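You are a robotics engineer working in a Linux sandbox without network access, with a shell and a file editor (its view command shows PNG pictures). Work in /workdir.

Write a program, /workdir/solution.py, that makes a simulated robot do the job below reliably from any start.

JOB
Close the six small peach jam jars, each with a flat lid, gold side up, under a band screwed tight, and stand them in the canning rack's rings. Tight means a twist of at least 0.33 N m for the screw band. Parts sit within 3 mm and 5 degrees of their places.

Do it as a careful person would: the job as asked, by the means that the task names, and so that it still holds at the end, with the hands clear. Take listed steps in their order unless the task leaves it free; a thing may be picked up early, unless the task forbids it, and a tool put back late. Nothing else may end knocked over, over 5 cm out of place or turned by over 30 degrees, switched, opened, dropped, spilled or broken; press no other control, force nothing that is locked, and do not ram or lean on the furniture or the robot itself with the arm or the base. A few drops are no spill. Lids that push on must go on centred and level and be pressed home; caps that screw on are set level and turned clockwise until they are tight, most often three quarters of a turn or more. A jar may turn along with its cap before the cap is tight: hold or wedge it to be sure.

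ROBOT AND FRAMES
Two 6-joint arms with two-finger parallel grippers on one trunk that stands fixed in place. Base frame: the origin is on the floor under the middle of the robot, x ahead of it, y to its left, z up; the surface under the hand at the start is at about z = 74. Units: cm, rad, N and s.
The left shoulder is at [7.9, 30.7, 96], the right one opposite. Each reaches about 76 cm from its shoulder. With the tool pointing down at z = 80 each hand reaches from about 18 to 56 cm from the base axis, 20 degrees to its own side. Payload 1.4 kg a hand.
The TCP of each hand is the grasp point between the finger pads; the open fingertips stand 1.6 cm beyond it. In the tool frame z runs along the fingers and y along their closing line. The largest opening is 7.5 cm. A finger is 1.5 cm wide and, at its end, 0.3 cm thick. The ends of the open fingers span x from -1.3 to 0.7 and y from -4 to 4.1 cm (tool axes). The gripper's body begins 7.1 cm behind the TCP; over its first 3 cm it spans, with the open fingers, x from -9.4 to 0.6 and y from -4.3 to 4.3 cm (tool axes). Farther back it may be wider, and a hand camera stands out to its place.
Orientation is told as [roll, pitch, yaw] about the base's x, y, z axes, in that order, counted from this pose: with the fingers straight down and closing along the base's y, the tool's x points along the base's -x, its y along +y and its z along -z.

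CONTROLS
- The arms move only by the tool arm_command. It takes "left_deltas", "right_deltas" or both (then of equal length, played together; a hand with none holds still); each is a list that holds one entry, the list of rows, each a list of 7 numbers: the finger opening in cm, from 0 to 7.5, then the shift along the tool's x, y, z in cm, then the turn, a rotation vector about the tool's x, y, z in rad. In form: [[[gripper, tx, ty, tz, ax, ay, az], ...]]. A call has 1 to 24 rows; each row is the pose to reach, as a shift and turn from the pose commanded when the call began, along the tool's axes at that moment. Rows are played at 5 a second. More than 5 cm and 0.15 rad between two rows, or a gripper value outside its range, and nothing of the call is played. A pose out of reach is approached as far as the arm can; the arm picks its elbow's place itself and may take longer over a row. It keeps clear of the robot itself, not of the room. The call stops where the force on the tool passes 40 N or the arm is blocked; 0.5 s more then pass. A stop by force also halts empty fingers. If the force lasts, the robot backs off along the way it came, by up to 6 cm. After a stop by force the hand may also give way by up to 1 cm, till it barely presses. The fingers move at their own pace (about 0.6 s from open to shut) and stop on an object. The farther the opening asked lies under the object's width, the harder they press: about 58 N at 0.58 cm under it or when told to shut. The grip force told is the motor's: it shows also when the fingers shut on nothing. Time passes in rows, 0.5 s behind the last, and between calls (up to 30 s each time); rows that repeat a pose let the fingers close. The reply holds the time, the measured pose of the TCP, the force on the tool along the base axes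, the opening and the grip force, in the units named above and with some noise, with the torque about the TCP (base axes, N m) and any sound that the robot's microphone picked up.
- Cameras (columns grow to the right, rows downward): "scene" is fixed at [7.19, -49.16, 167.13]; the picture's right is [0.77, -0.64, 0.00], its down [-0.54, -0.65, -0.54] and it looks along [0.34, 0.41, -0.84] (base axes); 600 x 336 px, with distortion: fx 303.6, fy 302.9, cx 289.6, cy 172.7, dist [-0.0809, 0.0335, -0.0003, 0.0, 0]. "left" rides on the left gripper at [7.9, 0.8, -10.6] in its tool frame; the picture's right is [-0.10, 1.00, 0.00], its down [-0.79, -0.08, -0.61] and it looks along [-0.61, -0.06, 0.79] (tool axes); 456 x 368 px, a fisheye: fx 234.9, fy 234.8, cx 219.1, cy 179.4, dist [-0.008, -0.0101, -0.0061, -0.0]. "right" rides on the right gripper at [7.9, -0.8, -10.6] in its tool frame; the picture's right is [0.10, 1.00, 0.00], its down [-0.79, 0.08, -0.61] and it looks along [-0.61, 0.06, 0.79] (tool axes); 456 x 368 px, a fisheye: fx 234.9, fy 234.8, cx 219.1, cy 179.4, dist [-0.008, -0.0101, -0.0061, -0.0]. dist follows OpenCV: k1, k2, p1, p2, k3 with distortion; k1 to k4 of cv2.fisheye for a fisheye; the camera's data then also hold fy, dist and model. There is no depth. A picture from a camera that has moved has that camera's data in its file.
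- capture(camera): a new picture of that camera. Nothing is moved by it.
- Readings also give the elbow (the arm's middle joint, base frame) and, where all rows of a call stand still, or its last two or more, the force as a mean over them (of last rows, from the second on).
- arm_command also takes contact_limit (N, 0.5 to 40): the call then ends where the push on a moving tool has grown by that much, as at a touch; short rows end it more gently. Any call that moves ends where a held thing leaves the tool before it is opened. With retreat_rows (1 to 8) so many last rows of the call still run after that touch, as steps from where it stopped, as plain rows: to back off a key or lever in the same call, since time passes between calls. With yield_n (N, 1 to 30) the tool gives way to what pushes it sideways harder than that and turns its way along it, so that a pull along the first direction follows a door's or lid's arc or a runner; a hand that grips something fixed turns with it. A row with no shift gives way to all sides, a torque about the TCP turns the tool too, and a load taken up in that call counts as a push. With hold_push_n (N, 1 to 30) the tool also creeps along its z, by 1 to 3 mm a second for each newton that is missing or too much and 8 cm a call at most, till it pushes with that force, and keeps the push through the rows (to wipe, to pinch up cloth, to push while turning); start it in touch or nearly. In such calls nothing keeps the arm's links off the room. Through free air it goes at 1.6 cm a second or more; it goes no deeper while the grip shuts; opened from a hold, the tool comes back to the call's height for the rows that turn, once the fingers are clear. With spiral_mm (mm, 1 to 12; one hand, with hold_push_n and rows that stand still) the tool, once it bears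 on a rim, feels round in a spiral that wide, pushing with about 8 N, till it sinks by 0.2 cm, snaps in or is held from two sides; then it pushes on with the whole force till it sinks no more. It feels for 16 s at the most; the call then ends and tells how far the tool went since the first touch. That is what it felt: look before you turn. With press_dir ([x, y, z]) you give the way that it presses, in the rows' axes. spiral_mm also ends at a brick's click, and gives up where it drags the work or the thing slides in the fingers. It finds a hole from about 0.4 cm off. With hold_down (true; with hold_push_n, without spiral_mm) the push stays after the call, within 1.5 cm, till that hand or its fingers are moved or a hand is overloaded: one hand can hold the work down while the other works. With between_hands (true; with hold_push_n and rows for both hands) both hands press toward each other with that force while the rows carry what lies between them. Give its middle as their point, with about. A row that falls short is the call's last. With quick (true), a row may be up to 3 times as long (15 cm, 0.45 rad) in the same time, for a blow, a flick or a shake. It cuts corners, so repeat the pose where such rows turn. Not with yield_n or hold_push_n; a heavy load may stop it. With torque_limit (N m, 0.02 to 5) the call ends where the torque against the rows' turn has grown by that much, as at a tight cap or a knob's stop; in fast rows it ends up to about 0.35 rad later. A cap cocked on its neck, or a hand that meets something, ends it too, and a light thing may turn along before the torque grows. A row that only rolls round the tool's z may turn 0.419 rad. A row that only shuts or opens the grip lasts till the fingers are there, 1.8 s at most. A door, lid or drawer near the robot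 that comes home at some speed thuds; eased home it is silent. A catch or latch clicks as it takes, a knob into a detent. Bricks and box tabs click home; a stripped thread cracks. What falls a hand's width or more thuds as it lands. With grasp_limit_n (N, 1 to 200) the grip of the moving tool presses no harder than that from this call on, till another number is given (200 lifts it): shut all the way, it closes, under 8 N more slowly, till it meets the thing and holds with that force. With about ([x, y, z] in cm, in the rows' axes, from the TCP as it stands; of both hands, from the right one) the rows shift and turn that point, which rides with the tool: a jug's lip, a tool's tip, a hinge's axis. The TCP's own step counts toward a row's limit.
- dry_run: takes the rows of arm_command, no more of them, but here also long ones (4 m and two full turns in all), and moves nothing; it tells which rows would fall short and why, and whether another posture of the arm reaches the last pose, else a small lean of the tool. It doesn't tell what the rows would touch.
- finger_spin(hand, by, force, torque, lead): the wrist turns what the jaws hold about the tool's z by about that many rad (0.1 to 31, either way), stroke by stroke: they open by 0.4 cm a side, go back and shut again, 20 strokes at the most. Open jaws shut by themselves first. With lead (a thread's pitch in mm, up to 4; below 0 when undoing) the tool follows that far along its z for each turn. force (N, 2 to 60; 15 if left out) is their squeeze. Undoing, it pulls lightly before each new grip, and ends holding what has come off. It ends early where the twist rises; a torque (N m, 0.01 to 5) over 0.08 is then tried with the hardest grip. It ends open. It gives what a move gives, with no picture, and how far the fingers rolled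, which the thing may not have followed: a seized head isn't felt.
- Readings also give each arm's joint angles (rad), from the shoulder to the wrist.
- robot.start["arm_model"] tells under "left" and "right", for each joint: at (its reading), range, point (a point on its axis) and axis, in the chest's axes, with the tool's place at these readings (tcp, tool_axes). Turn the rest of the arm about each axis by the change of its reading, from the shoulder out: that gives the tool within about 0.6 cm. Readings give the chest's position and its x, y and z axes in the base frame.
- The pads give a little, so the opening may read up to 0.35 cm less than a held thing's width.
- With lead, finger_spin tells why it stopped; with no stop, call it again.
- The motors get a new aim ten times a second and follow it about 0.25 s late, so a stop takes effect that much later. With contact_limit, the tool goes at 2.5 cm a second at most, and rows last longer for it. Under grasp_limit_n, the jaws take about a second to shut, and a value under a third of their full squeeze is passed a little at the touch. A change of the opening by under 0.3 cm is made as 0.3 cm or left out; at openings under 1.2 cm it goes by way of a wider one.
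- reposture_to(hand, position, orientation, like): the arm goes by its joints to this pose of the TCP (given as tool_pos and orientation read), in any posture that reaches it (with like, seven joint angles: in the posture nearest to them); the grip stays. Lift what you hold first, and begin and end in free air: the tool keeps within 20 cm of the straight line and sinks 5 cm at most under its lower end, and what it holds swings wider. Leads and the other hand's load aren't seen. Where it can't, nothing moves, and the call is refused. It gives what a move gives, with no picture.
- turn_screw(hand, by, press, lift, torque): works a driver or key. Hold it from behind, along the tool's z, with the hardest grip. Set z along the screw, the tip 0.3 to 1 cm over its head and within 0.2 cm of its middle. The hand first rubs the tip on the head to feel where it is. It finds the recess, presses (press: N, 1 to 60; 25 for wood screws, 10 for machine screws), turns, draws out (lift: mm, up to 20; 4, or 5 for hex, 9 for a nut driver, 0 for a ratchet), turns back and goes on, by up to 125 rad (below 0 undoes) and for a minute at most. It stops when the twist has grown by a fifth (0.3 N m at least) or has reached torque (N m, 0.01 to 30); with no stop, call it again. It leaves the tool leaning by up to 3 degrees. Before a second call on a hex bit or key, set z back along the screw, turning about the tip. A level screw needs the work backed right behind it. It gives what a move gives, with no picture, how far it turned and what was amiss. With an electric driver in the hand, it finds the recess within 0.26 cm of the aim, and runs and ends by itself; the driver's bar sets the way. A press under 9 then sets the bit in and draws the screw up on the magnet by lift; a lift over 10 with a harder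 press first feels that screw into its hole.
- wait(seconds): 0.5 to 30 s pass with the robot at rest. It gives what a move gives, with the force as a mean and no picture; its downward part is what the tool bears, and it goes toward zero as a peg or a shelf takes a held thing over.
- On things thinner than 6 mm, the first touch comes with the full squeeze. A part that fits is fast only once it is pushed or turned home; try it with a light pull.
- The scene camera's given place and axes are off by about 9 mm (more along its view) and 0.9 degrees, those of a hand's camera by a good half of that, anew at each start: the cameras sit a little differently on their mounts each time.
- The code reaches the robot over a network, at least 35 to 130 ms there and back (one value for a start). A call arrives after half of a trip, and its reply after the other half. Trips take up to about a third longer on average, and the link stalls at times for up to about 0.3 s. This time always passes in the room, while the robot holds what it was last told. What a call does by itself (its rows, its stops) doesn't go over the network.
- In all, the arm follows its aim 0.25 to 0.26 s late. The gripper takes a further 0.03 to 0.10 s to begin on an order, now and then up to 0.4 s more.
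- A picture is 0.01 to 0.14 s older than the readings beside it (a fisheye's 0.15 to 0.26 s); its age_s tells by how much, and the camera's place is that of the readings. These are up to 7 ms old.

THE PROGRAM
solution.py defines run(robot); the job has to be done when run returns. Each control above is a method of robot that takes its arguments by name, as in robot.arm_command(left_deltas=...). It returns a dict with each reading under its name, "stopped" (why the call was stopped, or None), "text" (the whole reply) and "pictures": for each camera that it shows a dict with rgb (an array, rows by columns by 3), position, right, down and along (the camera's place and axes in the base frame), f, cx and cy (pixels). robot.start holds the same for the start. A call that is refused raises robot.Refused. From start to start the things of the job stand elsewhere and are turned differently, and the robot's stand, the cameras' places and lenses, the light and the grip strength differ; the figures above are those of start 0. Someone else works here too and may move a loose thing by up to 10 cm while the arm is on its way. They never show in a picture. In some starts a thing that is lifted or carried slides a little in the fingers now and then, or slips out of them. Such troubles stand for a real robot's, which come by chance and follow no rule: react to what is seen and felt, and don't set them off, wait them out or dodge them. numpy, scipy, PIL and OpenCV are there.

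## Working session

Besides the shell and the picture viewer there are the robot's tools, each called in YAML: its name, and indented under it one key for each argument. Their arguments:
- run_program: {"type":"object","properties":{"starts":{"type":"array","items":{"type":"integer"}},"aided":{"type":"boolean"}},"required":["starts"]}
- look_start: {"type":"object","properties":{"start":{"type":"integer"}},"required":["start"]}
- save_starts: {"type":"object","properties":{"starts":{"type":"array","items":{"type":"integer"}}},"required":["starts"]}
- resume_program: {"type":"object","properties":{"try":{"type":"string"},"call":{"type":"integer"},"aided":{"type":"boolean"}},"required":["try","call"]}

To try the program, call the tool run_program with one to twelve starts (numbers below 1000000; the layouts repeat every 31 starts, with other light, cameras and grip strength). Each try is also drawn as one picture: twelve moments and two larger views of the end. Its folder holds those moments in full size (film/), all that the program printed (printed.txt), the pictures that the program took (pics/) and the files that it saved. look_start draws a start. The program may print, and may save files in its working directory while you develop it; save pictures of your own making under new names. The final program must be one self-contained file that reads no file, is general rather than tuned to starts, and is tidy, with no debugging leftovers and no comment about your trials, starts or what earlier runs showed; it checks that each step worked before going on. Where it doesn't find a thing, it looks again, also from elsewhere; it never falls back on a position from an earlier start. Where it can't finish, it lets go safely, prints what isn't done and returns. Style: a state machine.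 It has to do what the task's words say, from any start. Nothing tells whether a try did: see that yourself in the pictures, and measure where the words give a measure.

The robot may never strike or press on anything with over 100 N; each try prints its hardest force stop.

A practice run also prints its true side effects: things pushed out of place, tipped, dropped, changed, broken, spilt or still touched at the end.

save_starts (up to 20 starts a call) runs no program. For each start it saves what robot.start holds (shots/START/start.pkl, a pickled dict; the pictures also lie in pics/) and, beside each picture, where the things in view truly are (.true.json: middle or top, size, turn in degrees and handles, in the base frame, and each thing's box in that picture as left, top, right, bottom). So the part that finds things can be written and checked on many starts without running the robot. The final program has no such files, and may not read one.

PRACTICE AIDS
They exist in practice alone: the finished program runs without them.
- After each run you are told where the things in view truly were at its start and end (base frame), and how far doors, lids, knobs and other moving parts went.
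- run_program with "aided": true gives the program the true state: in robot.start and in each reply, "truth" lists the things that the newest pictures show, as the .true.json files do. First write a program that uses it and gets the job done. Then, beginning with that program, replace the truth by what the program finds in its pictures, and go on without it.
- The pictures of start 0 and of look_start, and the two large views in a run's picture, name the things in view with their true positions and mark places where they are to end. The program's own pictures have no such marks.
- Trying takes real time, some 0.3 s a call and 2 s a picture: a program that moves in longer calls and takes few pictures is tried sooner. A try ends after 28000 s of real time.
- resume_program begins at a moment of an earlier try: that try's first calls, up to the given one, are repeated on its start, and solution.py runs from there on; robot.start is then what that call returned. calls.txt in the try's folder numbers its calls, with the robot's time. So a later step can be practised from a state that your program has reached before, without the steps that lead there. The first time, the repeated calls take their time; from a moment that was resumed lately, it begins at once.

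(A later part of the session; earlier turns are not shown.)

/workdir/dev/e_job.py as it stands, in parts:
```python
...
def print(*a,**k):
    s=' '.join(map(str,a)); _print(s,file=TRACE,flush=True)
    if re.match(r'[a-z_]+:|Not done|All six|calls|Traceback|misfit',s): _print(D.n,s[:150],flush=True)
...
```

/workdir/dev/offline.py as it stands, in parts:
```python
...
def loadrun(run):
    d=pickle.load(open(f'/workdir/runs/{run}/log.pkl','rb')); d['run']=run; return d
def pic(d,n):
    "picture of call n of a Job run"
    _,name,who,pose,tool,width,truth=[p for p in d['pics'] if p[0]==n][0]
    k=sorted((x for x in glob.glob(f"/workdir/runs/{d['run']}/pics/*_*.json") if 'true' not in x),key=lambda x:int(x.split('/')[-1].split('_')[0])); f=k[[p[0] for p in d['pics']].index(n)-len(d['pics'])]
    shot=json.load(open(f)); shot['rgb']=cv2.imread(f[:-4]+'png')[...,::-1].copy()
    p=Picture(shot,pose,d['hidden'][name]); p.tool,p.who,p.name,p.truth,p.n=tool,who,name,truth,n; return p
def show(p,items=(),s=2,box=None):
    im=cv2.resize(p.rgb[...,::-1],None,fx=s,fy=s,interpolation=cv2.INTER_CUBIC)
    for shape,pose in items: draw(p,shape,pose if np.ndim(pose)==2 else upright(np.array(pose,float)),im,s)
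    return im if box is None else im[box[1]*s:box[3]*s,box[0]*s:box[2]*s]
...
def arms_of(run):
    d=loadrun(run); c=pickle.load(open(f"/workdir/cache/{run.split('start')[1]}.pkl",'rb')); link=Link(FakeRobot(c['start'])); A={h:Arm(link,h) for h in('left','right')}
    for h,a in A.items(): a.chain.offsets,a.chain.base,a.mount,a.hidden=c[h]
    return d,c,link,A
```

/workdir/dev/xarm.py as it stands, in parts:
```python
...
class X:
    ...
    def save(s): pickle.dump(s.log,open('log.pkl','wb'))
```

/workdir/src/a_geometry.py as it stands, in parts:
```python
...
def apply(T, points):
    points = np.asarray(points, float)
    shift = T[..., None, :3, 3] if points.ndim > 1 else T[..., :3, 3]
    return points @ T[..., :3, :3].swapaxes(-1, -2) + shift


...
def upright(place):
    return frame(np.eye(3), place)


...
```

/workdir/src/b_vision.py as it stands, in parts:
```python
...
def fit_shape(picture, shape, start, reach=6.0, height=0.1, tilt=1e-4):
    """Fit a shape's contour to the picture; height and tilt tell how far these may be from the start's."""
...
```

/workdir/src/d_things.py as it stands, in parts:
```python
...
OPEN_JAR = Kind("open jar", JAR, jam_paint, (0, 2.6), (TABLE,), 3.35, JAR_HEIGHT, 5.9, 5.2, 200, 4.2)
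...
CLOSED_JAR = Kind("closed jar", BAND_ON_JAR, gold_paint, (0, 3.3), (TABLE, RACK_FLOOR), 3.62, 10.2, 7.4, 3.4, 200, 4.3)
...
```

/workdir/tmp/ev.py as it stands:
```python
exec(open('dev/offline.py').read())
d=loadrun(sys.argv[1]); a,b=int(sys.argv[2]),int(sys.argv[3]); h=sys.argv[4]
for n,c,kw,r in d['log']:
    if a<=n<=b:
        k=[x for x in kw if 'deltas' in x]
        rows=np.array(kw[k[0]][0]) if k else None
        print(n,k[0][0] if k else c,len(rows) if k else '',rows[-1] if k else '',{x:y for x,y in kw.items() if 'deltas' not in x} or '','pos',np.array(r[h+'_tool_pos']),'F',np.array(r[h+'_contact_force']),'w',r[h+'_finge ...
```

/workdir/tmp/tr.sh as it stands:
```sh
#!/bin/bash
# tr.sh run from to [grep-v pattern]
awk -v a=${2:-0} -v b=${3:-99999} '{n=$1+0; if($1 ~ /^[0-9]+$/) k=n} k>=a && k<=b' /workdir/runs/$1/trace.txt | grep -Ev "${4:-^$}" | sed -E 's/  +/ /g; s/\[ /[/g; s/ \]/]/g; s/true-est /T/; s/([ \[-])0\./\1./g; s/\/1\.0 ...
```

```bash
cd /workdir; cat > tmp/vv.py <<'E'
# vv.py scale box run:n run:n ...
exec(open('dev/offline.py').read())
s=int(sys.argv[1]); box=None if sys.argv[2]=='-' else tuple(map(int,sys.argv[2].split(',')))
ims=[show(pic(loadrun(a.split(':')[0]),int(a.split(':')[1])),[],s,box) for a in sys.argv[3:]]
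per=max(1,1400//ims[0].shape[1]); ims+=[0*ims[0]]*(-len(ims)%per if len(ims)>per else 0)
cv2.imwrite('tmp/a.png',np.vstack([np.hstack(ims[i:i+per]) for i in range(0,len(ims),per)]))
E
python3 tmp/vv.py 1 60,30,400,330 028_start3:97 028_start3:106 028_start13:123 028_start7:775 028_start3:215 028_start3:282 028_start18:1341 028_start18:1344
```

```text
(no output)
```

View /workdir/tmp/a.png

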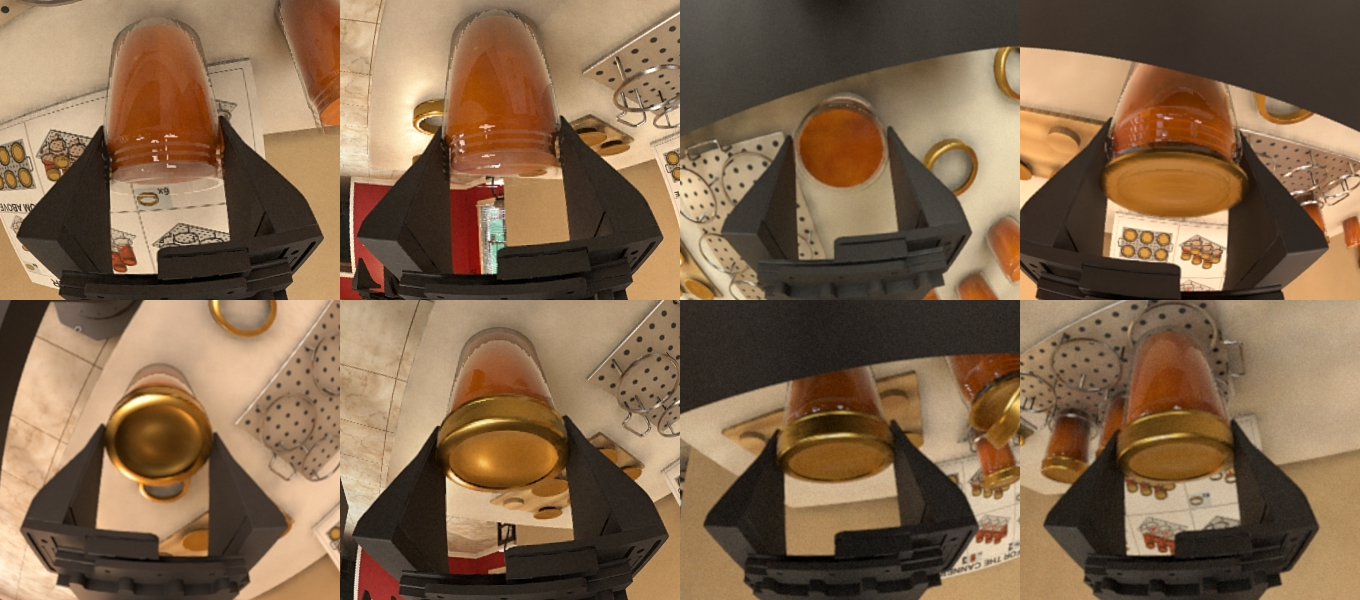

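```bash
cd /workdir; cat > tmp/t60.py <<'E'
exec(open('dev/offline.py').read())
def held_pics(runs):
  for run in runs:
    d=loadrun(run)
    for n,name,who,pose,tool,width,truth in d['pics']:
        if not truth or width>7.35 or width<5 or who not in('lift','set_down'): continue
        L=[(np.linalg.norm(apply(d['M'],t['centre'])+[0,0,3]-tool[:3,3]),t) for t in truth if 'jam jar' in t['name']]
        if not L: continue
        r,t=min(L,key=lambda x:x[0])
        if r>5: continue
        c=apply(d['M'],t['centre'])-4.9*Z
        yield run,pic(d,n),OPEN_JAR if width<6.85 else CLOSED_JAR,c
if __name__=='__main__':
  R=[]
  for run,p,kind,c in held_pics(sys.argv[1:]):
    res=[]
    for s in (0,1.4,2.5):
        starts=[upright(c+(s-k)*Z) for k in (0,.7,1.4,2.1,2.8)]
        fits=[fit_shape(p,kind.shape,T,10.,0.2) for T in starts]
        f=max(fits,key=lambda f:f.support); res.append((f.place[2]-c[2],f.support))
    lean=np.arccos(-p.tool[2,2])
    R.append((kind is OPEN_JAR,lean,*np.ravel(res)))
    if max(abs(r[0]) for r in res)>0.6: print(run,p.n,kind.name,'%.2f'%lean,np.ravel(res))
  R=np.array(R)
  for o in (1,0): print(o,(R[:,0]==o).sum(),'mean',R[R[:,0]==o,2:].mean(0),'sd',R[R[:,0]==o,2:].std(0))
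E
time python3 tmp/t60.py 028_start{3,4,6,7,8} | tail -40
```

```text
028_start3 215 closed jar 0.07 [0.42 0.74 0.48 0.8  0.62 0.77]
028_start3 764 closed jar 0.01 [-2.27  0.51  0.52  0.59  0.5   0.62]
028_start3 820 closed jar 0.31 [-0.36  0.63 -0.36  0.63  1.91  0.64]
028_start3 1170 closed jar 0.30 [-0.17  0.54  1.35  0.55  0.06  0.59]
028_start4 93 open jar 0.60 [-2.27  0.56  1.06  0.63  1.07  0.63]
028_start4 169 closed jar 0.01 [-0.46  0.56  0.64  0.7   0.54  0.67]
028_start4 317 open jar 0.60 [-1.08  0.58 -1.08  0.58  0.08  0.66]
028_start4 616 closed jar 0.01 [-0.45  0.6   0.61  0.72  0.59  0.74]
028_start4 863 closed jar 0.31 [-0.22  0.62 -0.22  0.62  1.67  0.57]
028_start7 775 open jar 0.30 [-2.99  0.43  1.34  0.68  1.35  0.67]
028_start8 217 closed jar 0.01 [0.32 0.67 0.57 0.79 0.67 0.87]
028_start8 359 closed jar 0.02 [-0.02  0.62  0.66  0.92  0.67  0.94]
028_start8 593 closed jar 0.09 [0.31 0.6  0.72 0.89 0.69 0.88]
1 28 mean [-0.12  0.71  0.19  0.74  0.23  0.74] sd [0.74 0.1  0.39 0.09 0.32 0.07]
0 78 mean [0.04 0.72 0.24 0.76 0.3  0.75] sd [0.4  0.11 0.33 0.1  0.35 0.1 ]
real	0m21.681s
user	0m21.702s
sys	0m0.096s
```

```bash
cd /workdir; grep -h " lift " runs/028_start*/trace.txt | grep -E "w6\.[4-7]|w7" | sed -E 's/.*F\[ *([^ ]+) +([^ ]+) +([^ ]+) *\].* w(.*)/\3 \4/' | awk '{print ($2<6.85?"open":"wide"), int($1+(($1<0)?-0.5:0.5))}' | sort | uniq -c | sort -k2,2 -k3,3n | tr '\n' ';'; cat src/c_arm.py
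```

```text
      1 open -6;     27 open -5;     20 open -4;      1 open -2;     20 open -1;     25 open 0;      1 open 1;      7 wide -6;     62 wide -5;     18 wide -4;      1 wide -3;      6 wide -2;     41 wide -1;     35 wide 0;      4 wide 1;# ---------------------------------------------------------------- one arm

OPEN = 7.5
BASE_PITCH = -0.015      # the arms' feet usually stand tilted back by this much
FINGERTIPS = np.array([[0.63, -3.86, 1.12], [0.63, 3.86, 1.12]])    # their corners seen by the camera


class Setback(Exception):
    """A step did not work; the state machine looks again and decides anew."""


def strides(poses, speed, turn):
    """How many rows it takes from each pose to the next, at up to speed cm and turn rad a row."""
    steps = np.diff(poses, axis=0)
    return np.maximum(np.linalg.norm(steps[:, :3, 3], axis=1) / speed,
                      np.linalg.norm(steps[:, :3, :3], axis=(1, 2)) / np.sqrt(2) / turn) + 1e-6


def paced(way, speed):
    """Rows along a way (the pose for each share of it) that start and end gently, at up to speed cm a row."""
    cruise = int(np.ceil(6 * strides(way(np.linspace(0, 1, 7)), speed, 0.125).max()))
    paces = np.array([0.3, 0.7] + [1.0] * (cruise - 2) + [0.7, 0.3] if cruise > 1 else [0.6, 0.4])
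    return way(np.cumsum(paces) / paces.sum())


def line(A, B, speed):
    return paced(lambda share: between(A, B, share), speed)


class Arm:
    """An arm with its camera. Poses are true ones, as far as the calibration knows them."""

    def __init__(self, link, name):
        self.link, self.name = link, name
        start = link.reply
        self.chain = Chain(start["arm_model"][name], frame(np.array(start["chest axes"]).T, start["chest position"]))
        self.mount = self.read_mount = inverse(self.read_pose) @ Picture(start["pictures"][name]).read_pose
        self.hidden = None              # the pixels that the hand itself covers
        self.opening = OPEN
        self.load = 0.0                 # N, the weight that the hand bears
        self.aim = None                 # the commanded pose, while the hand presses
        self.hold = None
        self.rack_views, self.greys = [], []

    def reading(self, what):
        return self.link.reply[f"{self.name}_{what}"]

    @property
    def read_pose(self):
        R = Rotation.from_euler("xyz", self.reading("orientation")).as_matrix()
        return frame(R @ TOOL_DOWN, self.reading("tool_pos"))

    @property
    def joints(self):
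        return self.chain.read_joints(self.read_pose)

    @property
    def pose(self):
        return self.chain.true_pose(self.joints, self.load)

    @property
    def width(self):
        return self.reading("finger_gap")

    @property
    def force(self):
        """What the hand feels beside its load."""
        return self.reading("contact_force") + self.load * Z

    @property
    def touches(self):
        return self.force[2] > 5.5 or np.linalg.norm(self.force) > 12.0

    def look(self):
        time.sleep(0.5)                 # pictures are older than the readings, so the arm must have come to rest
        picture = Picture(self.link.call("capture", camera=self.name)["pictures"][self.name], hidden=self.hidden)
        picture.joints = self.chain.read_joints(picture.read_pose @ inverse(self.read_mount))
        picture.tool = self.chain.true_pose(picture.joints, self.load)
        picture.pose = picture.tool @ self.mount
        return picture

    def sweep(self, A, B, speed):
        """Rows from A to B on which all joints move evenly."""
        chain = self.chain
        a, b = chain.read_joints(inverse(chain.base) @ np.array([A, B]))
        return paced(lambda share: chain.base @ chain.read_pose(a + np.outer(share, b - a)), speed)

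    def play(self, poses, push=None, twist=0.0, load=None, **limit):
        """Follow the poses row by row; tells whether the given limit ended the move.

        The soft joints are aimed beyond the poses, so that they bear the load (N) and the fingertips press
        straight down with push (N, one number or one for each pose) and twist clockwise (N m)."""
        chain, poses = self.chain, np.array(poses)
        if not chain.reaches(poses, margin=-0.1, bend=0.02).all():
            raise Setback(f"a pose is out of the {self.name} arm's reach")
        origin = chain.aim(self.joints, -self.load) if self.aim is None else self.aim
        loads = np.interp(np.arange(len(poses)), [-1, min(3, len(poses) - 1)],
                          [self.load, self.load if load is None else load])
        aims = chain.aim(chain.true_joints(poses, loads), (0.0 if push is None else push) - loads, twist)
        aims = np.array([origin, *aims])
        counts = np.ceil(strides(aims, 4.5, 0.14))
        aims = np.vstack([between(A, B, np.arange(1, n + 1) / n) for A, B, n in zip(aims, aims[1:], counts)])
        self.aim, self.load = None, loads[-1]
        for first in range(0, len(aims), 24):
            part = aims[first:first + 24]
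            steps = inverse(origin) @ part
            if self.rows(np.c_[steps[:, :3, 3], rotvec(steps[:, :3, :3])], **limit):
                return True
            if push is not None and "out of reach" in self.link.reply["text"]:
                raise Setback(f"the {self.name} arm cannot press there")
            origin = part[-1]
        if np.linalg.norm((self.pose - poses[-1])[:3, 3]) > 4.0:
            raise Setback(f"the {self.name} arm has fallen short")
        self.aim = None if push is None else origin
        return False

    def rows(self, rows, **options):
        rows = [[float(v) for v in (self.opening, *row)] for row in rows]
        reply = self.link.call("arm_command", **{f"{self.name}_deltas": [rows]}, **options)
        stopped = reply["stopped"]
        if stopped and not ("torque_limit" in options and "torque" in stopped):
            raise Setback(stopped)
        return bool(stopped)

    def move(self, goal, speed=1.0, **options):
        """Go straight to the goal and come to rest there."""
        self.play([*line(self.pose, goal, speed), goal, goal], **options)

    def is_at(self, goal, within):
        """Whether the hand, or the foot of what it holds, is this near the goal: forward, sideways and up."""
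        point = np.zeros(3) if self.hold is None else self.hold.in_tool[:3, 3]
        error = np.array([np.cross(goal[:3, 1], Z), goal[:3, 1], Z]) @ apply(goal - self.pose, point)
        return np.all(np.abs(error) < within) and np.linalg.norm(rotvec(goal[:3, :3] @ self.pose[:3, :3].T)) < 0.015

    def settle(self, goal, within, tries=4):
        """Creep to the goal until the hand is there, or touches something."""
        for _ in range(tries):
            if self.is_at(goal, within) or self.touches:
                break
            self.move(goal)

    def descend(self, goal, step):
        """Go straight down in short steps, each of which mends the drift of the last; tells whether the way was free."""
        height = self.pose[2, 3] - goal[2, 3]
        for rest in np.linspace(height, 0, max(int(np.ceil(height / step)), 1) + 1)[1:]:
            self.move(raised(goal, rest), 0.6)
            if self.touches:
                return False
        return True

    def relax(self):
        """Stop pressing."""
        if self.aim is not None:
            self.play([self.pose] * 2, push=0.0)
            self.aim = None
        for _ in range(5):
            if self.force[2] > 5.5:
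                self.move(raised(self.pose, 0.5))

    def grip(self, opening, force=200):
        self.opening = opening
        self.rows(np.zeros((2, 6)), grasp_limit_n=force)

    # ---- calibration on the rack's grid of holes

    def note_rack(self, picture):
        """Keep what a picture tells of the camera's pose over the rack's grid."""
        self.greys.append(picture.bright)
        found = find_holes(picture)
        if found is None:
            return None
        pixels, cells, turn = found
        holes = np.c_[cells * HOLE_PITCH, np.zeros(len(cells))]
        R = rot([0, 0, turn])
        guess = inverse(frame(R, np.mean(picture.on_plane(pixels, PLATE) - holes @ R.T, axis=0))) @ picture.pose

        def moved(x):
            return guess @ frame(rot(x[3:]), x[:3])

        fit = least_squares(lambda x: (picture.image_of(apply(inverse(moved(x)), holes)) - pixels).ravel(),
                            np.zeros(6), loss="soft_l1", f_scale=0.3)
        if np.median(np.abs(fit.fun)) > 0.25:
            return None
        camera = moved(fit.x)
        self.rack_views.append((picture.joints, camera, holes))
        return apply(picture.pose @ inverse(camera), holes)

    def calibrate(self, picture):
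        """Fit the joints' offsets, the base and the camera's mount; returns the rack's pose, or None."""
        grey = np.median(self.greys, axis=0)
        tips = find_fingertips(grey, picture.image_of(apply(inverse(self.read_mount), FINGERTIPS)))
        chain, views = self.chain, self.rack_views
        joints, cameras = (np.array([view[k] for view in views]) for k in (0, 1))
        prior = np.r_[np.radians([0.3, 0.4, 2.5, 2.0, 2.5]), [0.5] * 3, [0.007] * 3, 0.6, 0.004, 0.008, 9, 9, 1]
        first = chain.true_pose(views[0][0]) @ self.mount @ inverse(views[0][1])
        first = frame(rot([0, 0, rotvec(first[:3, :3])[2]]), [*first[:2, 3], PLATE])

        def adopt(x):
            chain.offsets = np.r_[0.0, x[:5]]
            self.mount = frame(rot(x[8:11]) @ self.read_mount[:3, :3], self.read_mount[:3, 3] + x[5:8])
            R = rot([x[12], x[13] + BASE_PITCH, 0])
            chain.base = frame(R, chain.shoulder - R @ chain.shoulder + x[11] * Z)
            return frame(rot([0, 0, x[16]]) @ first[:3, :3], first[:3, 3] + [x[14], x[15], 0])

        def align(grid):
            """For each view, the whole steps and quarter turns that lay its holes on the common grid."""
            shifts = []
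            for q, camera, holes in views:
                seen = inverse(grid) @ chain.true_pose(q) @ self.mount @ inverse(camera)
                R = rot([0, 0, np.round(rotvec(seen[:3, :3])[2] / (np.pi / 2)) * np.pi / 2])
                middle = holes.mean(axis=0)
                steps = np.round((apply(seen, middle) - R @ middle) / HOLE_PITCH) * [1, 1, 0]
                shifts.append(frame(R, steps * HOLE_PITCH))
            return shifts

        def errors(x, shifts, trust):
            grid = adopt(x)
            E = inverse(chain.true_pose(joints)) @ grid @ np.array(shifts) @ cameras @ inverse(self.mount)
            misses = np.c_[trust * E[:, :3, 3] / 0.06, rotvec(E[:, :3, :3]) / 0.002].ravel()
            fingers = (picture.image_of(apply(inverse(self.mount), FINGERTIPS)) - tips).ravel() / 0.25
            return np.concatenate([misses, fingers, x / prior])

        x = np.zeros(len(prior))
        for trust in (0.0, 0.3, 1.0):
            shifts = align(adopt(x))
            fit = least_squares(errors, x, args=(shifts, trust), loss="soft_l1", f_scale=2, x_scale=prior, max_nfev=12)
            x = fit.x
        self.misfit = float(np.sqrt(np.mean(fit.fun[:-len(prior)] ** 2)))
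        self.hidden = gripper_mask(grey, tips)
        grid = adopt(x)
        rack = rack_in_grid(np.vstack([apply(shift, view[2]) for view, shift in zip(views, shifts)]))
        return None if rack is None or self.misfit > 2.5 else grid @ rack


def gripper_mask(grey, tips):
    """The pixels that the open hand hides, from the median of its pictures."""
    u, v = np.round(tips.mean(axis=0)).astype(int)
    level = (np.median(grey[v + 130:v + 170, u - 40:u + 40]) + np.median(grey[v - 60:v + 40, u - 30:u + 30])) / 2
    dark = grey < level
    dark[:int(tips[:, 1].min()) - 4] = False
    dark[v + 135:] = True
    _, labels = cv2.connectedComponents(dark.astype(np.uint8))
    return cv2.dilate((labels == labels[-1, u]).astype(np.uint8), np.ones((5, 5), np.uint8)) > 0


def rack_in_grid(holes):
    """The rack's pose in a grid of which these holes were seen, or None if they leave it open."""
    cells = np.round(holes[:, :2] / HOLE_PITCH).astype(int)
    options = []
    for size, turn in ((HOLE_COUNT, 0.0), (HOLE_COUNT[::-1], np.pi / 2)):
        middle = np.median(cells, axis=0).astype(int) - size // 2
        for step in np.ndindex(13, 13):
            low = middle + np.array(step) - 6
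            inside = np.all((cells >= low) & (cells < low + size), axis=1).sum()
            options.append((inside, *(low + (size - 1) / 2) * HOLE_PITCH, turn))
    (count, x, y, turn), (second, *_) = sorted(options, reverse=True)[:2]
    return frame(rot([0, 0, turn]), [x, y, 0]) if count >= second + 3 and count > 0.9 * len(cells) else None


class Link:
    """The robot, with its newest readings."""

    def __init__(self, robot):
        self.robot, self.reply = robot, dict(robot.start)

    def call(self, control, **arguments):
        try:
            reply = getattr(self.robot, control)(**arguments)
        except self.robot.Refused as refusal:
            raise Setback(f"{control} was refused: {refusal}") from None
        self.reply.update(reply)
        return reply
```

```bash
cd /workdir; cat src/f_survey.py | sed -n 1,109p; python3 - <<'E'
exec(open('dev/offline.py').read())
import collections
F=collections.defaultdict(list)
for s in (3,4,6,7,8,10,11,14,18):
    d=loadrun(f'028_start{s}'); pics={p[0]:p for p in d['pics']}; held={}
    log={l[0]:l for l in d['log']}
    for n in range(1,max(log)):
        if n in pics:
            if pics[n][2]=='lift': held[pics[n][1]]=n
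            if pics[n][2]=='let_go': held.pop(pics[n][1],None)
        elif n in log:
            for h in held:
                kw=log[n][2]
                if h+'_deltas' in kw and len(kw[h+'_deltas'][0])>10 and len(held)==1 and 'torque_limit' not in kw:
                    F[h].append(log[n][3][h+'_contact_force'][2])
for h in F: print(h,sorted(collections.Counter(np.round(F[h]).astype(int).tolist()).items()))
E
```

```text
# ---------------------------------------------------------------- moving about and looking round

CLEAR = TABLE + 17.0                        # the hand is above everything from this height on
RACK_GUESSES = ((45, 8), (38, 8), (52, 8), (45, 22), (45, -6))
RACK_VIEWS = ((0.15, -0.7, 36), (0.3, -1.4, 32), (0.7, -0.6, 37), (0.8, 0.1, 35),      # lean, spin, distance
              (0.6, 0.9, 33), (0.3, 1.4, 34), (0.0, 0.6, 31), (0.1, 0.0, 29))
OVERVIEWS = {"left": ((-18, 30, 0.0), (-18, 40, 1.2), (-2, 10, 1.2), (-2, 30, 1.2), (14, 30, 1.2), (6, 40, 1.2),
                      (-2, 30, -1.2), (-2, 50, -1.2), (-18, 50, -1.2)),      # x and y from the rack, and the spin
             "right": ((-10, -40, -1.2), (-18, -40, 0.0), (-10, -30, 0.0), (-18, -10, 0.0), (-2, -30, 1.2), (-10, -40, 1.2))}


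def view_of(arm, target, distance, lean=0.0, spin=0.0):
    """A pose in free air, near the one wished for, from which the camera sees the target."""
    heading = arm.chain.heading_to(target)
    for more in np.arange(0.0, 0.9, 0.08):
        R = tool_axes(heading, lean + more, spin)
        T = frame(R, target - R @ (SIGHT * distance + arm.mount[:3, 3]))
        T = raised(T, max(0.0, CLEAR - min(T[2, 3], apply(T, arm.mount[:3, 3])[2])))
        if arm.chain.reaches(T, margin=0.12):
            return T
    return None


def try_to_go(scene, arm, goal):
    for find in [] if goal is None else [scene.route] if arm.hold is None else [scene.low_route, scene.route]:
        rows = find(arm, arm.pose, goal, arm.hold)
        if rows is not None:
            arm.play([*rows, goal])
            return True
    return False


def go(scene, arm, goal):
    if not try_to_go(scene, arm, goal):
        raise Setback(f"the {arm.name} arm finds no free way")


def home_of(arm):
    """Out of the other arm's way, high over its own side."""
    heading, place = (0.6, [28.0, 45.0]) if arm.name == "left" else (-0.9, [23.0, -52.0])
    return frame(tool_axes(heading, 0.2), [*place, CLEAR + 6])


def is_home(arm):
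    return np.linalg.norm(arm.pose[:3, 3] - home_of(arm)[:3, 3]) < 2.0


def go_home(scene, arm):
    if not is_home(arm):
        go(scene, arm, home_of(arm))


def survey_rack(scene, arm):
    """Calibrate the arm on the rack's holes; returns the rack's pose as this arm knows it."""
    for x, y in RACK_GUESSES:
        if try_to_go(scene, arm, view_of(arm, np.array([x, y, PLATE]), 38, 0.3)):
            holes = arm.note_rack(arm.look())
            if holes is not None:
                break
    else:
        raise Setback("the rack is not to be seen")
    for sweep in range(4):
        for lean, spin, distance in RACK_VIEWS:
            middle = (holes.min(axis=0) + holes.max(axis=0)) / 2
            if try_to_go(scene, arm, view_of(arm, middle, distance + 2 * sweep, lean, spin * (1 - 0.2 * sweep))):
                picture = arm.look()
                more = arm.note_rack(picture)
                holes = holes if more is None else np.vstack([holes, more])
        rack = arm.calibrate(picture) if len(arm.rack_views) >= 8 else None
        if rack is not None:
            return rack
    raise Setback(f"the {arm.name} arm could not be calibrated")


def calibrate_arms(scene, arms):
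    """Calibrate both arms and give them one frame; returns the rack's pose in it."""
    racks = []
    for arm in arms:
        racks.append(survey_rack(scene, arm))
        go_home(scene, arm)
    if racks[0][:3, 0] @ racks[1][:3, 0] < 0:
        racks[1] = turned(racks[1], about("z", np.pi))
    rack = between(*racks, 0.5)
    for arm, own in zip(arms, racks):
        arm.chain.base = rack @ inverse(own) @ arm.chain.base
    return rack


def measure_ledge(scene, arms):
    reaches = []
    for arm, y in zip(arms, (18.0, -8.0)):
        go(scene, arm, view_of(arm, np.array([26.0, y, TABLE]), 36))
        reaches.append(find_ledge(arm.look()))
        go_home(scene, arm)
    return max(reaches)


def overview(scene, arm, sweep):
    """Pictures of the arm's side of the table; each sweep takes them from other sides."""
    pictures = []
    for x, y, spin in OVERVIEWS[arm.name]:
        target = np.array([max(scene.rack[0, 3] + x, 27.0), scene.rack[1, 3] + y, TABLE])
        view = view_of(arm, target, 36, 0.0, (spin, -spin or 0.9, -0.9 * (spin == 0))[sweep])
        if view is not None and scene.allows(arm, view[None, None], margin=1.0)[0] and try_to_go(scene, arm, view):
            pictures.append(arm.look())
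    go_home(scene, arm)
    return pictures


left [(-6, 5), (-5, 33), (-4, 78), (-3, 6)]
right [(-6, 16), (-5, 25), (-4, 57), (-3, 12), (1, 2)]
```

```bash
cd /workdir; tmp/tr.sh 028_start10 390 440; python3 tmp/ev.py 028_start10 416 432 left | cut -c1-170; python3 - <<'E'
exec(open('dev/offline.py').read())
d=loadrun('028_start10')
for l in d['log']:
    if 418<=l[0]<=426: print(l[0],l[3]['left_joint angles'],l[3]['left_wrist_torque'], l[3]['text'][:0])
print([l[3]['text'][:600] for l in d['log'] if l[0]==425])
E
```

```text
 390 grasp [24.7 -21.16 74.42] F[-.3 -.4 -.3] M[.01 .04 .] w7.2
 392 lift [24.82 -21.48 76.87] F[.1 -.7 -5.1] M[.01 -.01 .01] w7.2
 395 rack_shift [-.04 .03 .]
 414 release [51.95 4.27 74.54] ring[-.12 .06 -.01] F[1.2 -.4 .5] M[.07 .07 -.02] w7.2
416 CHECK_IN_RING 
 418 locate BAND_ON_JAR d[.01 -.01 -.03] s0.86 T[-.06 .31 -.02]
 418 rack_shift [-.04 -.15 .]
 418 OFF [-.07 .2 -.] T[-.17 .37 -.05]
418 CENTRE_IN_RING 
 420 locate BAND_ON_JAR d[-.07 -.01 -.] s0.82 T[.01 .32 -.05]
 423 last_loo BAND_ON_JAR d[.63 -.14 .17] s0.85/0.98 T[-.62 .47 -.22]
 [425] stopped: stopped in row 5 (left hand): the force on the tool passed its limit at 40 N (the readings are from after the stop); the commanded pos
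centre_in_ring: stopped in row 5 (left hand): the force on the tool passed its limit at 40 N (the readings are from after the stop); the commanded pos
425 RECOVER 
recover: a pose is out of the left arm's reach
427 RECOVER 
recover: a pose is out of the left arm's reach
429 RECOVER 
 [432] stopped: stopped in row 7 (left hand): the arm was blocked (hand on something outside); the commanded pose is now the measured one
recover: stopped in row 7 (left hand): the arm was blocked (hand on something outside); the commanded pose is now the measured one
432 RECOVER 
 [436] stopped: stopped in row 3 (left hand): the force on the tool passed its limit at 40 N (the readings are from after the stop); the commanded pos
recover: stopped in row 3 (left hand): the force on the tool passed its limit at 40 N (the readings are from after the stop); the commanded pose is no
436 RECOVER 
calls 436 setbacks 5 cpu 13
416 l 8 [ 7.5  -1.68 -0.11 -2.95 -0.   -0.    0.  ]  pos [51.98  3.72 87.5 ] F [-0.7  0.4 -0.4] w 7.5 0.0  
417 l 7 [  7.5   -1.81  -0.76 -11.18   0.    -0.01  -0.  ]  pos [48.48  5.11 98.04] F [-0.1  0.2 -1.5] w 7.5 0.0  
419 l 5 [ 7.5  -0.92 -0.19  4.76 -0.   -0.01 -0.01]  pos [50.94  3.43 95.22] F [-1.2  0.6 -0.4] w 7.5 0.0  
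421 l 6 [ 7.5   1.2   0.84  7.91 -0.02  0.16  0.01]  pos [54.82  1.96 89.64] F [-4.5  2.5  1.3] w 7.5 0.1  
422 l 7 [7.5  1.84 0.22 1.2  0.   0.07 0.  ]  pos [53.58  2.71 87.09] F [ 3.6 -2.7  5.6] w 7.5 0.1  
424 l 6 [ 7.5  -1.08  0.14 -0.3   0.   -0.02 -0.  ]  pos [53.55  3.01 86.18] F [-4.3  2.  -1.6] w 7.5 0.1  
425 l 6 [ 7.5  -1.5  -0.13 -1.15  0.01 -0.05 -0.01]  pos [50.71  4.2  82.31] F [ 4.  -3.3  0.2] w 7.5 0.0 stopped in row 5 (left hand): the force on the tool passed its l
426 l 2 [7.5 0.  0.  0.  0.  0.  0. ] {'grasp_limit_n': 200} pos [50.73  4.17 81.51] F [ 4.7 -3.4  0.6] w 7.48 0.0  
427 l 4 [ 7.5  0.   0.   0.  -0.   0.  -0. ]  pos [50.89  4.11 81.73] F [ 4.4 -3.2  1.2] w 7.48 0.1  
428 l 2 [7.5 0.  0.  0.  0.  0.  0. ] {'grasp_limit_n': 200} pos [50.88  4.11 81.73] F [ 4.  -2.9  1.1] w 7.48 0.1  
429 l 4 [ 7.5  0.   0.   0.  -0.   0.  -0. ]  pos [50.88  4.11 81.72] F [ 4.3 -2.7  0.5] w 7.48 0.0  
430 l 2 [7.5 0.  0.  0.  0.  0.  0. ] {'grasp_limit_n': 200} pos [50.87  4.11 81.72] F [ 4.7 -2.1  0.1] w 7.5 0.0  
431 l 4 [ 7.5  0.   0.   0.  -0.   0.  -0. ]  pos [50.87  4.11 81.72] F [ 4.1 -3.4  1.5] w 7.5 0.0  
432 l 7 [ 7.5  -0.32 -0.02 -1.97 -0.    0.    0.  ]  pos [50.39  3.79 81.41] F [ 2.6 -1.   0.8] w 7.5 0.1 stopped in row 7 (left hand): the arm was blocked (hand on somet
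419 [0.525, 0.677, 0.0, 1.072, 0.857, 1.573, 0.096] [-0.01, 0.0, 0.0] 
421 [0.517, 1.072, 0.0, 0.555, 1.073, 1.578, 0.082] [0.08, -0.05, -0.01] 
422 [0.515, 1.115, 0.0, 0.553, 1.121, 1.573, 0.08] [0.19, -0.04, 0.0] 
424 [0.511, 1.194, 0.0, 0.431, 1.199, 1.578, 0.075] [-0.01, -0.06, 0.01] 
425 [0.517, 1.234, 0.0, 0.497, 1.248, 1.569, 0.075] [0.0, 0.02, 0.0] 
426 [0.517, 1.255, 0.0, 0.489, 1.243, 1.567, 0.077] [0.16, -0.02, -0.02] 
['time: 765.0\nleft_tool_pos: [50.71, 4.2, 82.31]\nleft_orientation: [-0.014, -0.162, -0.44]\nleft_contact_force: [4.0, -3.3, 0.2]\nleft_wrist_torque: [0.0, 0.02, 0.0]\nleft_finger_gap: 7.5\nleft_gripper_force: 0.0\nleft_joint angles: [0.517, 1.234, 0.0, 0.497, 1.248, 1.569, 0.075]\nleft_elbow: [29.39, 16.7, 104.7]\nright_tool_pos: [24.4, -52.26, 97.04]\nright_orientation: [0.007, -0.206, -0.906]\nright_contact_force: [-1.3, 1.4, -0.7]\nright_wrist_torque: [0.02, 0.05, 0.02]\nright_finger_gap: 7.5\nright_gripper_force: 0.1\nright_joint angles: [-0.885, 0.04, 0.0, 1.806, 1.089, 1.569, 0.021]\nright_elbow: [7.89,']
```

```bash
cd /workdir; python3 - <<'E'
exec(open('dev/offline.py').read())
d,c,link,A=arms_of('028_start10')
for l in d['log']:
    if l[0] in(421,422,424,425,432,436): print(l[0],[x for x in l[3]['text'].split('\n') if not x.startswith(('left_','right_','chest','time'))], np.round(l[2]['left_deltas'][0][-1],2))
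print([j['range'] for j in c['start']['arm_model']['left']['joints']] if 'joints' in c['start']['arm_model']['left'] else c['start']['arm_model']['left'].keys())
import collections
H=collections.defaultdict(list)
for s in (3,4,6,7,8,10,11,14,18):
    d=loadrun(f'028_start{s}')
    for l in d['log']:
        for h in('left','right'):
            if h+'_deltas' in l[2]:
                e=l[3][h+'_joint angles'][3]; H[round(e*10)].append(np.linalg.norm(l[3][h+'_contact_force'][:2]))
for k in sorted(H)[:9]: print(k/10,len(H[k]),np.percentile(H[k],[50,90,100]).round(1))
E
sed -n '/^class Chain/,$p' src/a_geometry.py
```

```text
421 ["left joints allow a turn about the tool's z of: [2.094, -1.92]"] [ 7.5   1.2   0.84  7.91 -0.02  0.16  0.01]
422 ["left joints allow a turn about the tool's z of: [2.094, -1.92]"] [7.5  1.84 0.22 1.2  0.   0.07 0.  ]
424 ["left joints allow a turn about the tool's z of: [2.094, -1.92]"] [ 7.5  -1.08  0.14 -0.3   0.   -0.02 -0.  ]
425 ["left joints allow a turn about the tool's z of: [2.094, -1.92]", 'stops so far: 1, the hardest at 40 N', 'stopped in row 5 (left hand): the force on the tool passed its limit at 40 N (the readings are from after the stop); the commanded pose is now the measured one'] [ 7.5  -1.5  -0.13 -1.15  0.01 -0.05 -0.01]
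432 ["left joints allow a turn about the tool's z of: [2.094, -1.92]", 'stops so far: 2, the hardest at 40 N', 'stopped in row 7 (left hand): the arm was blocked (hand on something outside); the commanded pose is now the measured one'] [ 7.5  -0.32 -0.02 -1.97 -0.    0.    0.  ]
436 ["left joints allow a turn about the tool's z of: [2.094, -1.92]", 'stops so far: 3, the hardest at 40 N', 'stopped in row 3 (left hand): the force on the tool passed its limit at 40 N (the readings are from after the stop); the commanded pose is now the measured one'] [ 7.5  -0.29 -0.01 -1.98 -0.    0.    0.  ]
dict_keys(['at', 'range', 'point', 'axis', 'slides', 'tcp', 'tool_axes'])
0.4 3 [1.7 4.1 4.7]
0.5 26 [ 4.4  5.8 22.6]
0.6 58 [1.5 4.  5.1]
0.7 51 [1.1 3.2 5.6]
0.8 139 [1.3 3.1 6.1]
0.9 290 [1.2 2.4 5.9]
1.0 290 [1.  2.  5.2]
1.1 445 [0.9 2.1 6.4]
1.2 476 [0.9 2.  5.9]
class Chain:
    """One arm's kinematics: a turn about the vertical, three pitches in that plane, and the wrist's yaw and roll.

    The joints' angles are those of the motors; offsets, sag and base tell how the arm truly stands."""

    def __init__(self, model, chest):
        points = apply(chest, np.array(model["point"])[JOINTS])
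        axes = np.array(model["axis"])[JOINTS] @ chest[:3, :3].T
        U, _, V = np.linalg.svd(np.array(model["tool_axes"]).T)
        tool = chest @ frame(U @ V, model["tcp"])
        centre = points[5] + axes[5] * ((points[4] - points[5]) @ axes[5])
        self.shoulder, self.centre = points[0], apply(inverse(tool), centre)
        flat = self.in_plane(np.vstack([points[1:4], centre]))
        upper, fore, wrist = np.diff(flat)
        self.root = flat[0]
        self.lengths = np.array([abs(upper), abs(fore), wrist * np.exp(1j * self.wrist_angles(tool)[2])])
        q = self.read_joints(tool)
        signs = np.sign(np.sum(self.links(q)[1] * axes, axis=1))
        spans = np.array(model["range"])[JOINTS] - np.array(model["at"])[JOINTS, None]
        self.low, self.high = q + np.sort(signs[:, None] * spans).T
        self.offsets, self.base = np.zeros(6), np.eye(4)

    def heading_to(self, place):
        return np.arctan2(place[..., 1] - self.shoulder[1], place[..., 0] - self.shoulder[0])

    def distance_to(self, place):
        return gap(place, self.shoulder)

    def in_plane(self, place):
        """A place in the arm's upright plane, as a complex number."""
        return self.distance_to(place) + 1j * (place[..., 2] - self.shoulder[2])

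    def wrist_angles(self, T):
        """For a pose of the tool: the wrist's centre in the arm's plane, its heading, and the pitch, yaw and roll."""
        centre = apply(T, self.centre)
        heading = self.heading_to(centre)
        M = about("z", -heading) @ T[..., :3, :3] @ TOOL_DOWN
        return (self.in_plane(centre), heading, np.arctan2(M[..., 0, 2], M[..., 2, 2]),
                -np.arcsin(np.clip(M[..., 1, 2], -1, 1)), np.arctan2(M[..., 1, 0], M[..., 1, 1]))

    def read_joints(self, T):
        """The angles at which the tool reads this pose; the elbow is straight where it is too far."""
        centre, heading, pitch, yaw, roll = self.wrist_angles(T)
        upper, fore, wrist = self.lengths
        span = centre - wrist * np.exp(-1j * pitch) - self.root
        elbow = np.arccos(np.clip(((abs(span) ** 2 - upper ** 2 - fore ** 2) / (2 * upper * fore)).real, -1, 1))
        shoulder = np.angle((upper + fore * np.exp(-1j * elbow)) / span)
        return np.stack([heading, shoulder, elbow, pitch - shoulder - elbow, yaw, roll], axis=-1)

    def links(self, q):
        """The tool's pose as it reads at these angles, and each joint's axis and place."""
        pitches = np.cumsum(q[..., 1:4], axis=-1)
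        flat = self.root + np.cumsum(self.lengths * np.exp(-1j * pitches), axis=-1)
        flat = np.concatenate([np.broadcast_to([0, self.root], flat[..., :2].shape), flat, flat[..., 2:]], axis=-1)
        plane = about("z", q[..., 0])
        points = self.shoulder + flat.real[..., None] * plane[..., None, :, 0] + flat.imag[..., None] * Z
        yawed = plane @ about("y", pitches[..., 2]) @ about("x", q[..., 4])
        R = yawed @ about("z", q[..., 5]) @ TOOL_DOWN
        axes = np.stack([plane[..., 2], *[plane[..., 1]] * 3, yawed[..., 0], yawed[..., 2]], axis=-2)
        return frame(R, points[..., 5, :] - R @ self.centre), axes, points

    def read_pose(self, q):
        return self.links(q)[0]

    def levers(self, q):
        """The torques on the joints (N m): of the arm's weight, of a newton on the fingertips, and of a twist."""
        T, axes, points = self.links(q)
        masses = np.concatenate([points[..., 2:5, :], apply(T, [[-4.0, 0.0, -10.0], PINCH])], axis=-2)
        arms = (masses[..., None, :, :] - points[..., None, :]) / 100
        lever = axes[..., 1, None] * arms[..., 0] - axes[..., 0, None] * arms[..., 1]
        return (lever[..., :4] * BORNE) @ WEIGHTS, lever[..., 4], -axes[..., 2]

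    def sag(self, q, load):
        own, tip, _ = self.levers(q)
        return SAG * (own + np.asarray(load)[..., None] * tip)

    def aim(self, q, push, twist=0.0):
        """The pose to command for the fingertips to stay at q, pressing down (N) and twisting clockwise (N m)."""
        _, tip, turn = self.levers(q)
        return self.read_pose(q + (np.asarray(push)[..., None] * tip + twist * turn) / STIFFNESS)

    def true_pose(self, q, load=0.0):
        return self.base @ self.read_pose(q + self.offsets + self.sag(q, load))

    def true_joints(self, T, load=0.0):
        q = self.read_joints(inverse(self.base) @ T) - self.offsets
        return q - self.sag(q - self.sag(q, load), load)

    def reaches(self, T, margin=0.07, bend=0.25):
        """Whether the arm gets to a pose, clear of its joints' ends and with its elbow this bent."""
        q = self.read_joints(inverse(self.base) @ T)
        slack = np.minimum(q - self.offsets - self.low, self.high - q + self.offsets).min(axis=-1)
        return (slack > margin) & (q[..., 2] + np.minimum(-self.offsets[2], 0) > bend)
```

```bash
cd /workdir; python3 - <<'E'
exec(open('dev/offline.py').read())
d,c,link,A=arms_of('028_start10')
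print(A['left'].chain.low,A['left'].chain.high,A['left'].chain.lengths,A['left'].chain.offsets)
for r in sorted(glob.glob('runs/02[5-8]_start*')):
    try: d=loadrun(r[5:])
    except Exception: continue
    for l in d['log']:
        for h in('left','right'):
            if h+'_deltas' in l[2]:
                q=l[3][h+'_joint angles']; F=l[3][h+'_contact_force']
                if q[3]<0.47 or (q[3]<0.6 and np.linalg.norm(F)>9): print(r[5:],l[0],h,q,F,l[3][h+'_tool_pos'])
E
ls runs/028_start10/film | head -20
```

```text
[-3.02 -3.11 -0.21 -2.87 -1.54 -2.06] [2.58 0.49 2.81 0.21 1.54 2.06] [26.4 +0.j  25.22+0.j  -0.01-7.4j] [ 0.    0.    0.    0.07 -0.   -0.08]
025_start3 881 right [0.07, 1.201, 0.0, 0.464, 1.143, 1.538, -0.007] [-1.4, -0.4, -0.7] [61.09, -25.57, 85.08]
028_start10 424 left [0.511, 1.194, 0.0, 0.431, 1.199, 1.578, 0.075] [-4.3, 2.0, -1.6] [53.55, 3.01, 86.18]
028_start10 435 left [0.525, 1.225, 0.0, 0.518, 1.248, 1.571, 0.084] [-19.7, 11.0, -3.9] [50.15, 4.02, 82.22]
028_start11 25 right [0.97, 0.972, 0.0, 0.443, 1.408, 1.587, -0.658] [0.9, 1.4, 0.6] [37.38, 10.65, 96.72]
028_start3 631 right [0.565, 1.037, 0.0, 0.45, 1.171, 1.532, -0.002] [0.7, 0.5, 0.5] [52.84, 0.45, 94.18]
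00_0s.png
01_39s.png
02_63s.png
03_102s.png
04_144s.png
05_186s.png
06_261s.png
07_325s.png
08_446s.png
09_613s.png
10_680s.png
11_780s.png
```

```bash
cd /workdir; ls runs/028_start10/ ; python3 -c "
from PIL import Image
im=Image.open('runs/028_start10/film/11_780s.png'); print(im.size); im.resize((im.width*2,im.height*2),Image.LANCZOS).save('tmp/a.png')"; cat runs/028_start10/calls.txt | tail -14 | cut -c1-200
```

```text
calls.txt
film
film.png
log.pkl
pics
printed.txt
solution.py
trace.txt
(640, 400)
423 761.6 s capture
424 763.4 s arm_command
425 765.0 s arm_command
426 765.9 s arm_command
427 767.3 s arm_command
428 768.2 s arm_command
429 769.6 s arm_command
430 770.6 s arm_command
431 771.9 s arm_command
432 774.2 s arm_command
433 775.2 s arm_command
434 776.5 s arm_command
435 778.5 s arm_command
436 779.5 s arm_command
```

View /workdir/tmp/a.png

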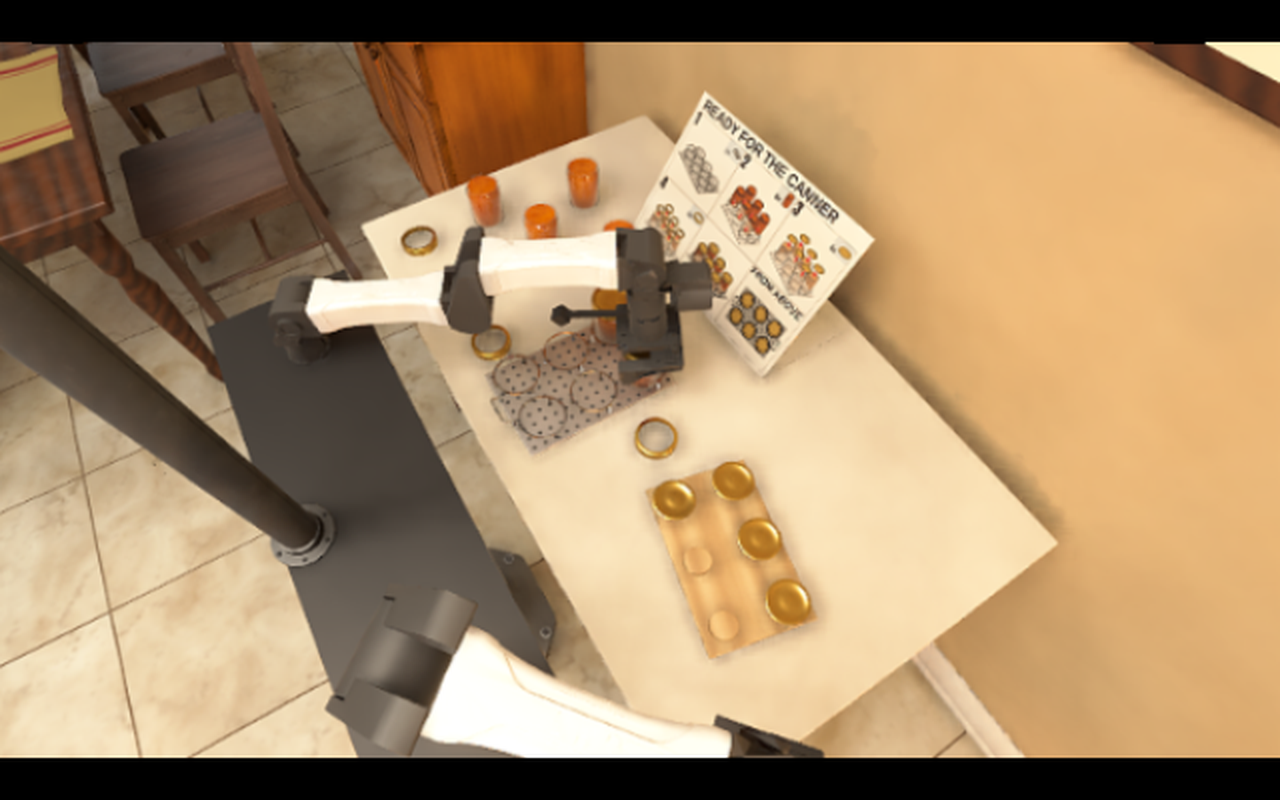

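```bash
cd /workdir; python3 - <<'E'
exec(open('dev/offline.py').read())
for r in sorted(glob.glob('runs/028_start*')):
    d=loadrun(r[5:])
    for l in d['log']:
        t=[x for x in l[3]['text'].split('\n') if 'reach' in x]
        if t:
            h='left' if 'left_deltas' in l[2] else 'right'
            print(r[5:],l[0],h,np.round(l[3][h+'_joint angles'],2),l[3][h+'_tool_pos'],t[0][:110] if l[0]<16 else '')
E
```

```text
028_start11 11 left [ 0.23 -0.86  0.    2.7   0.58  1.54  0.47] [25.11, 23.09, 91.99] left hand out of reach, approached as far as the arm can: row 3 (row 3: the arm would meet the robot's body; s
028_start13 9 left [ 0.48 -0.98  0.    2.69  0.75  1.51  0.58] [19.95, 18.93, 92.65] left hand out of reach, approached as far as the arm can: row 10 (row 10: the arm would meet the robot's body;
028_start13 11 left [ 0.66 -0.78  0.    2.69  0.42  1.63 -0.04] [24.87, 16.87, 92.64] left hand out of reach, approached as far as the arm can: row 14 (row 14: the arm would meet the robot's body;
028_start13 19 left [ 0.46 -0.99  0.    2.67  0.78  1.5   0.57] [19.72, 19.1, 92.93] 
028_start13 21 left [ 0.7  -0.94  0.    2.41  0.87  1.65 -0.02] [21.17, 19.13, 100.1] 
028_start13 22 left [ 0.7  -0.94  0.    2.41  0.87  1.65 -0.02] [21.16, 19.13, 100.1] 
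028_start13 32 left [ 0.65 -0.78  0.    2.69  0.43  1.63 -0.04] [24.89, 17.05, 92.52] 
028_start13 40 left [ 0.46 -1.02  0.    2.69  0.78  1.51  0.58] [19.53, 19.45, 92.69] 
028_start13 42 left [ 0.46 -1.02  0.    2.69  0.79  1.51  0.58] [19.44, 19.41, 92.69] 
028_start13 44 left [ 0.6  -0.67  0.    2.62  0.53  1.59  0.31] [23.61, 16.76, 91.65] 
028_start14 11 left [ 0.38 -0.78  0.    2.66  0.44  1.63 -0.04] [27.73, 22.57, 93.27] left hand out of reach, approached as far as the arm can: row 13 (row 13: the arm would meet the robot's body;
028_start14 21 left [ 0.39 -0.77  0.    2.66  0.45  1.63 -0.03] [27.66, 22.33, 93.28] 
028_start14 31 left [ 0.39 -0.78  0.    2.66  0.45  1.64 -0.04] [27.7, 22.46, 93.34] 
028_start14 41 left [ 0.24 -0.91  0.    2.66  0.67  1.52  0.5 ] [23.84, 22.68, 93.02] 
028_start14 43 left [ 0.34 -0.67  0.    2.6   0.53  1.58  0.24] [26.96, 21.72, 92.37] 
028_start18 10 left [ 0.41 -0.83  0.    2.69  0.54  1.56  0.44] [24.24, 19.7, 91.95] left hand out of reach, approached as far as the arm can: row 3 (row 3: the arm would meet the robot's body; s
028_start6 11 left [ 0.42 -0.77  0.    2.67  0.5   1.56  0.35] [25.43, 19.59, 92.29] left hand out of reach, approached as far as the arm can: row 4 (row 4: the arm would meet the robot's body; s
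028_start7 587 right [ 0.55 -0.27  0.    2.56  0.54  1.53  0.  ] [23.23, -18.57, 85.68] 
028_start7 590 right [ 0.55 -0.26  0.    2.56  0.54  1.53  0.  ] [23.23, -18.64, 85.59] 
028_start7 835 right [ 0.71 -0.14  0.    2.47  0.51  1.61  0.25] [23.4, -14.46, 85.49] 
```

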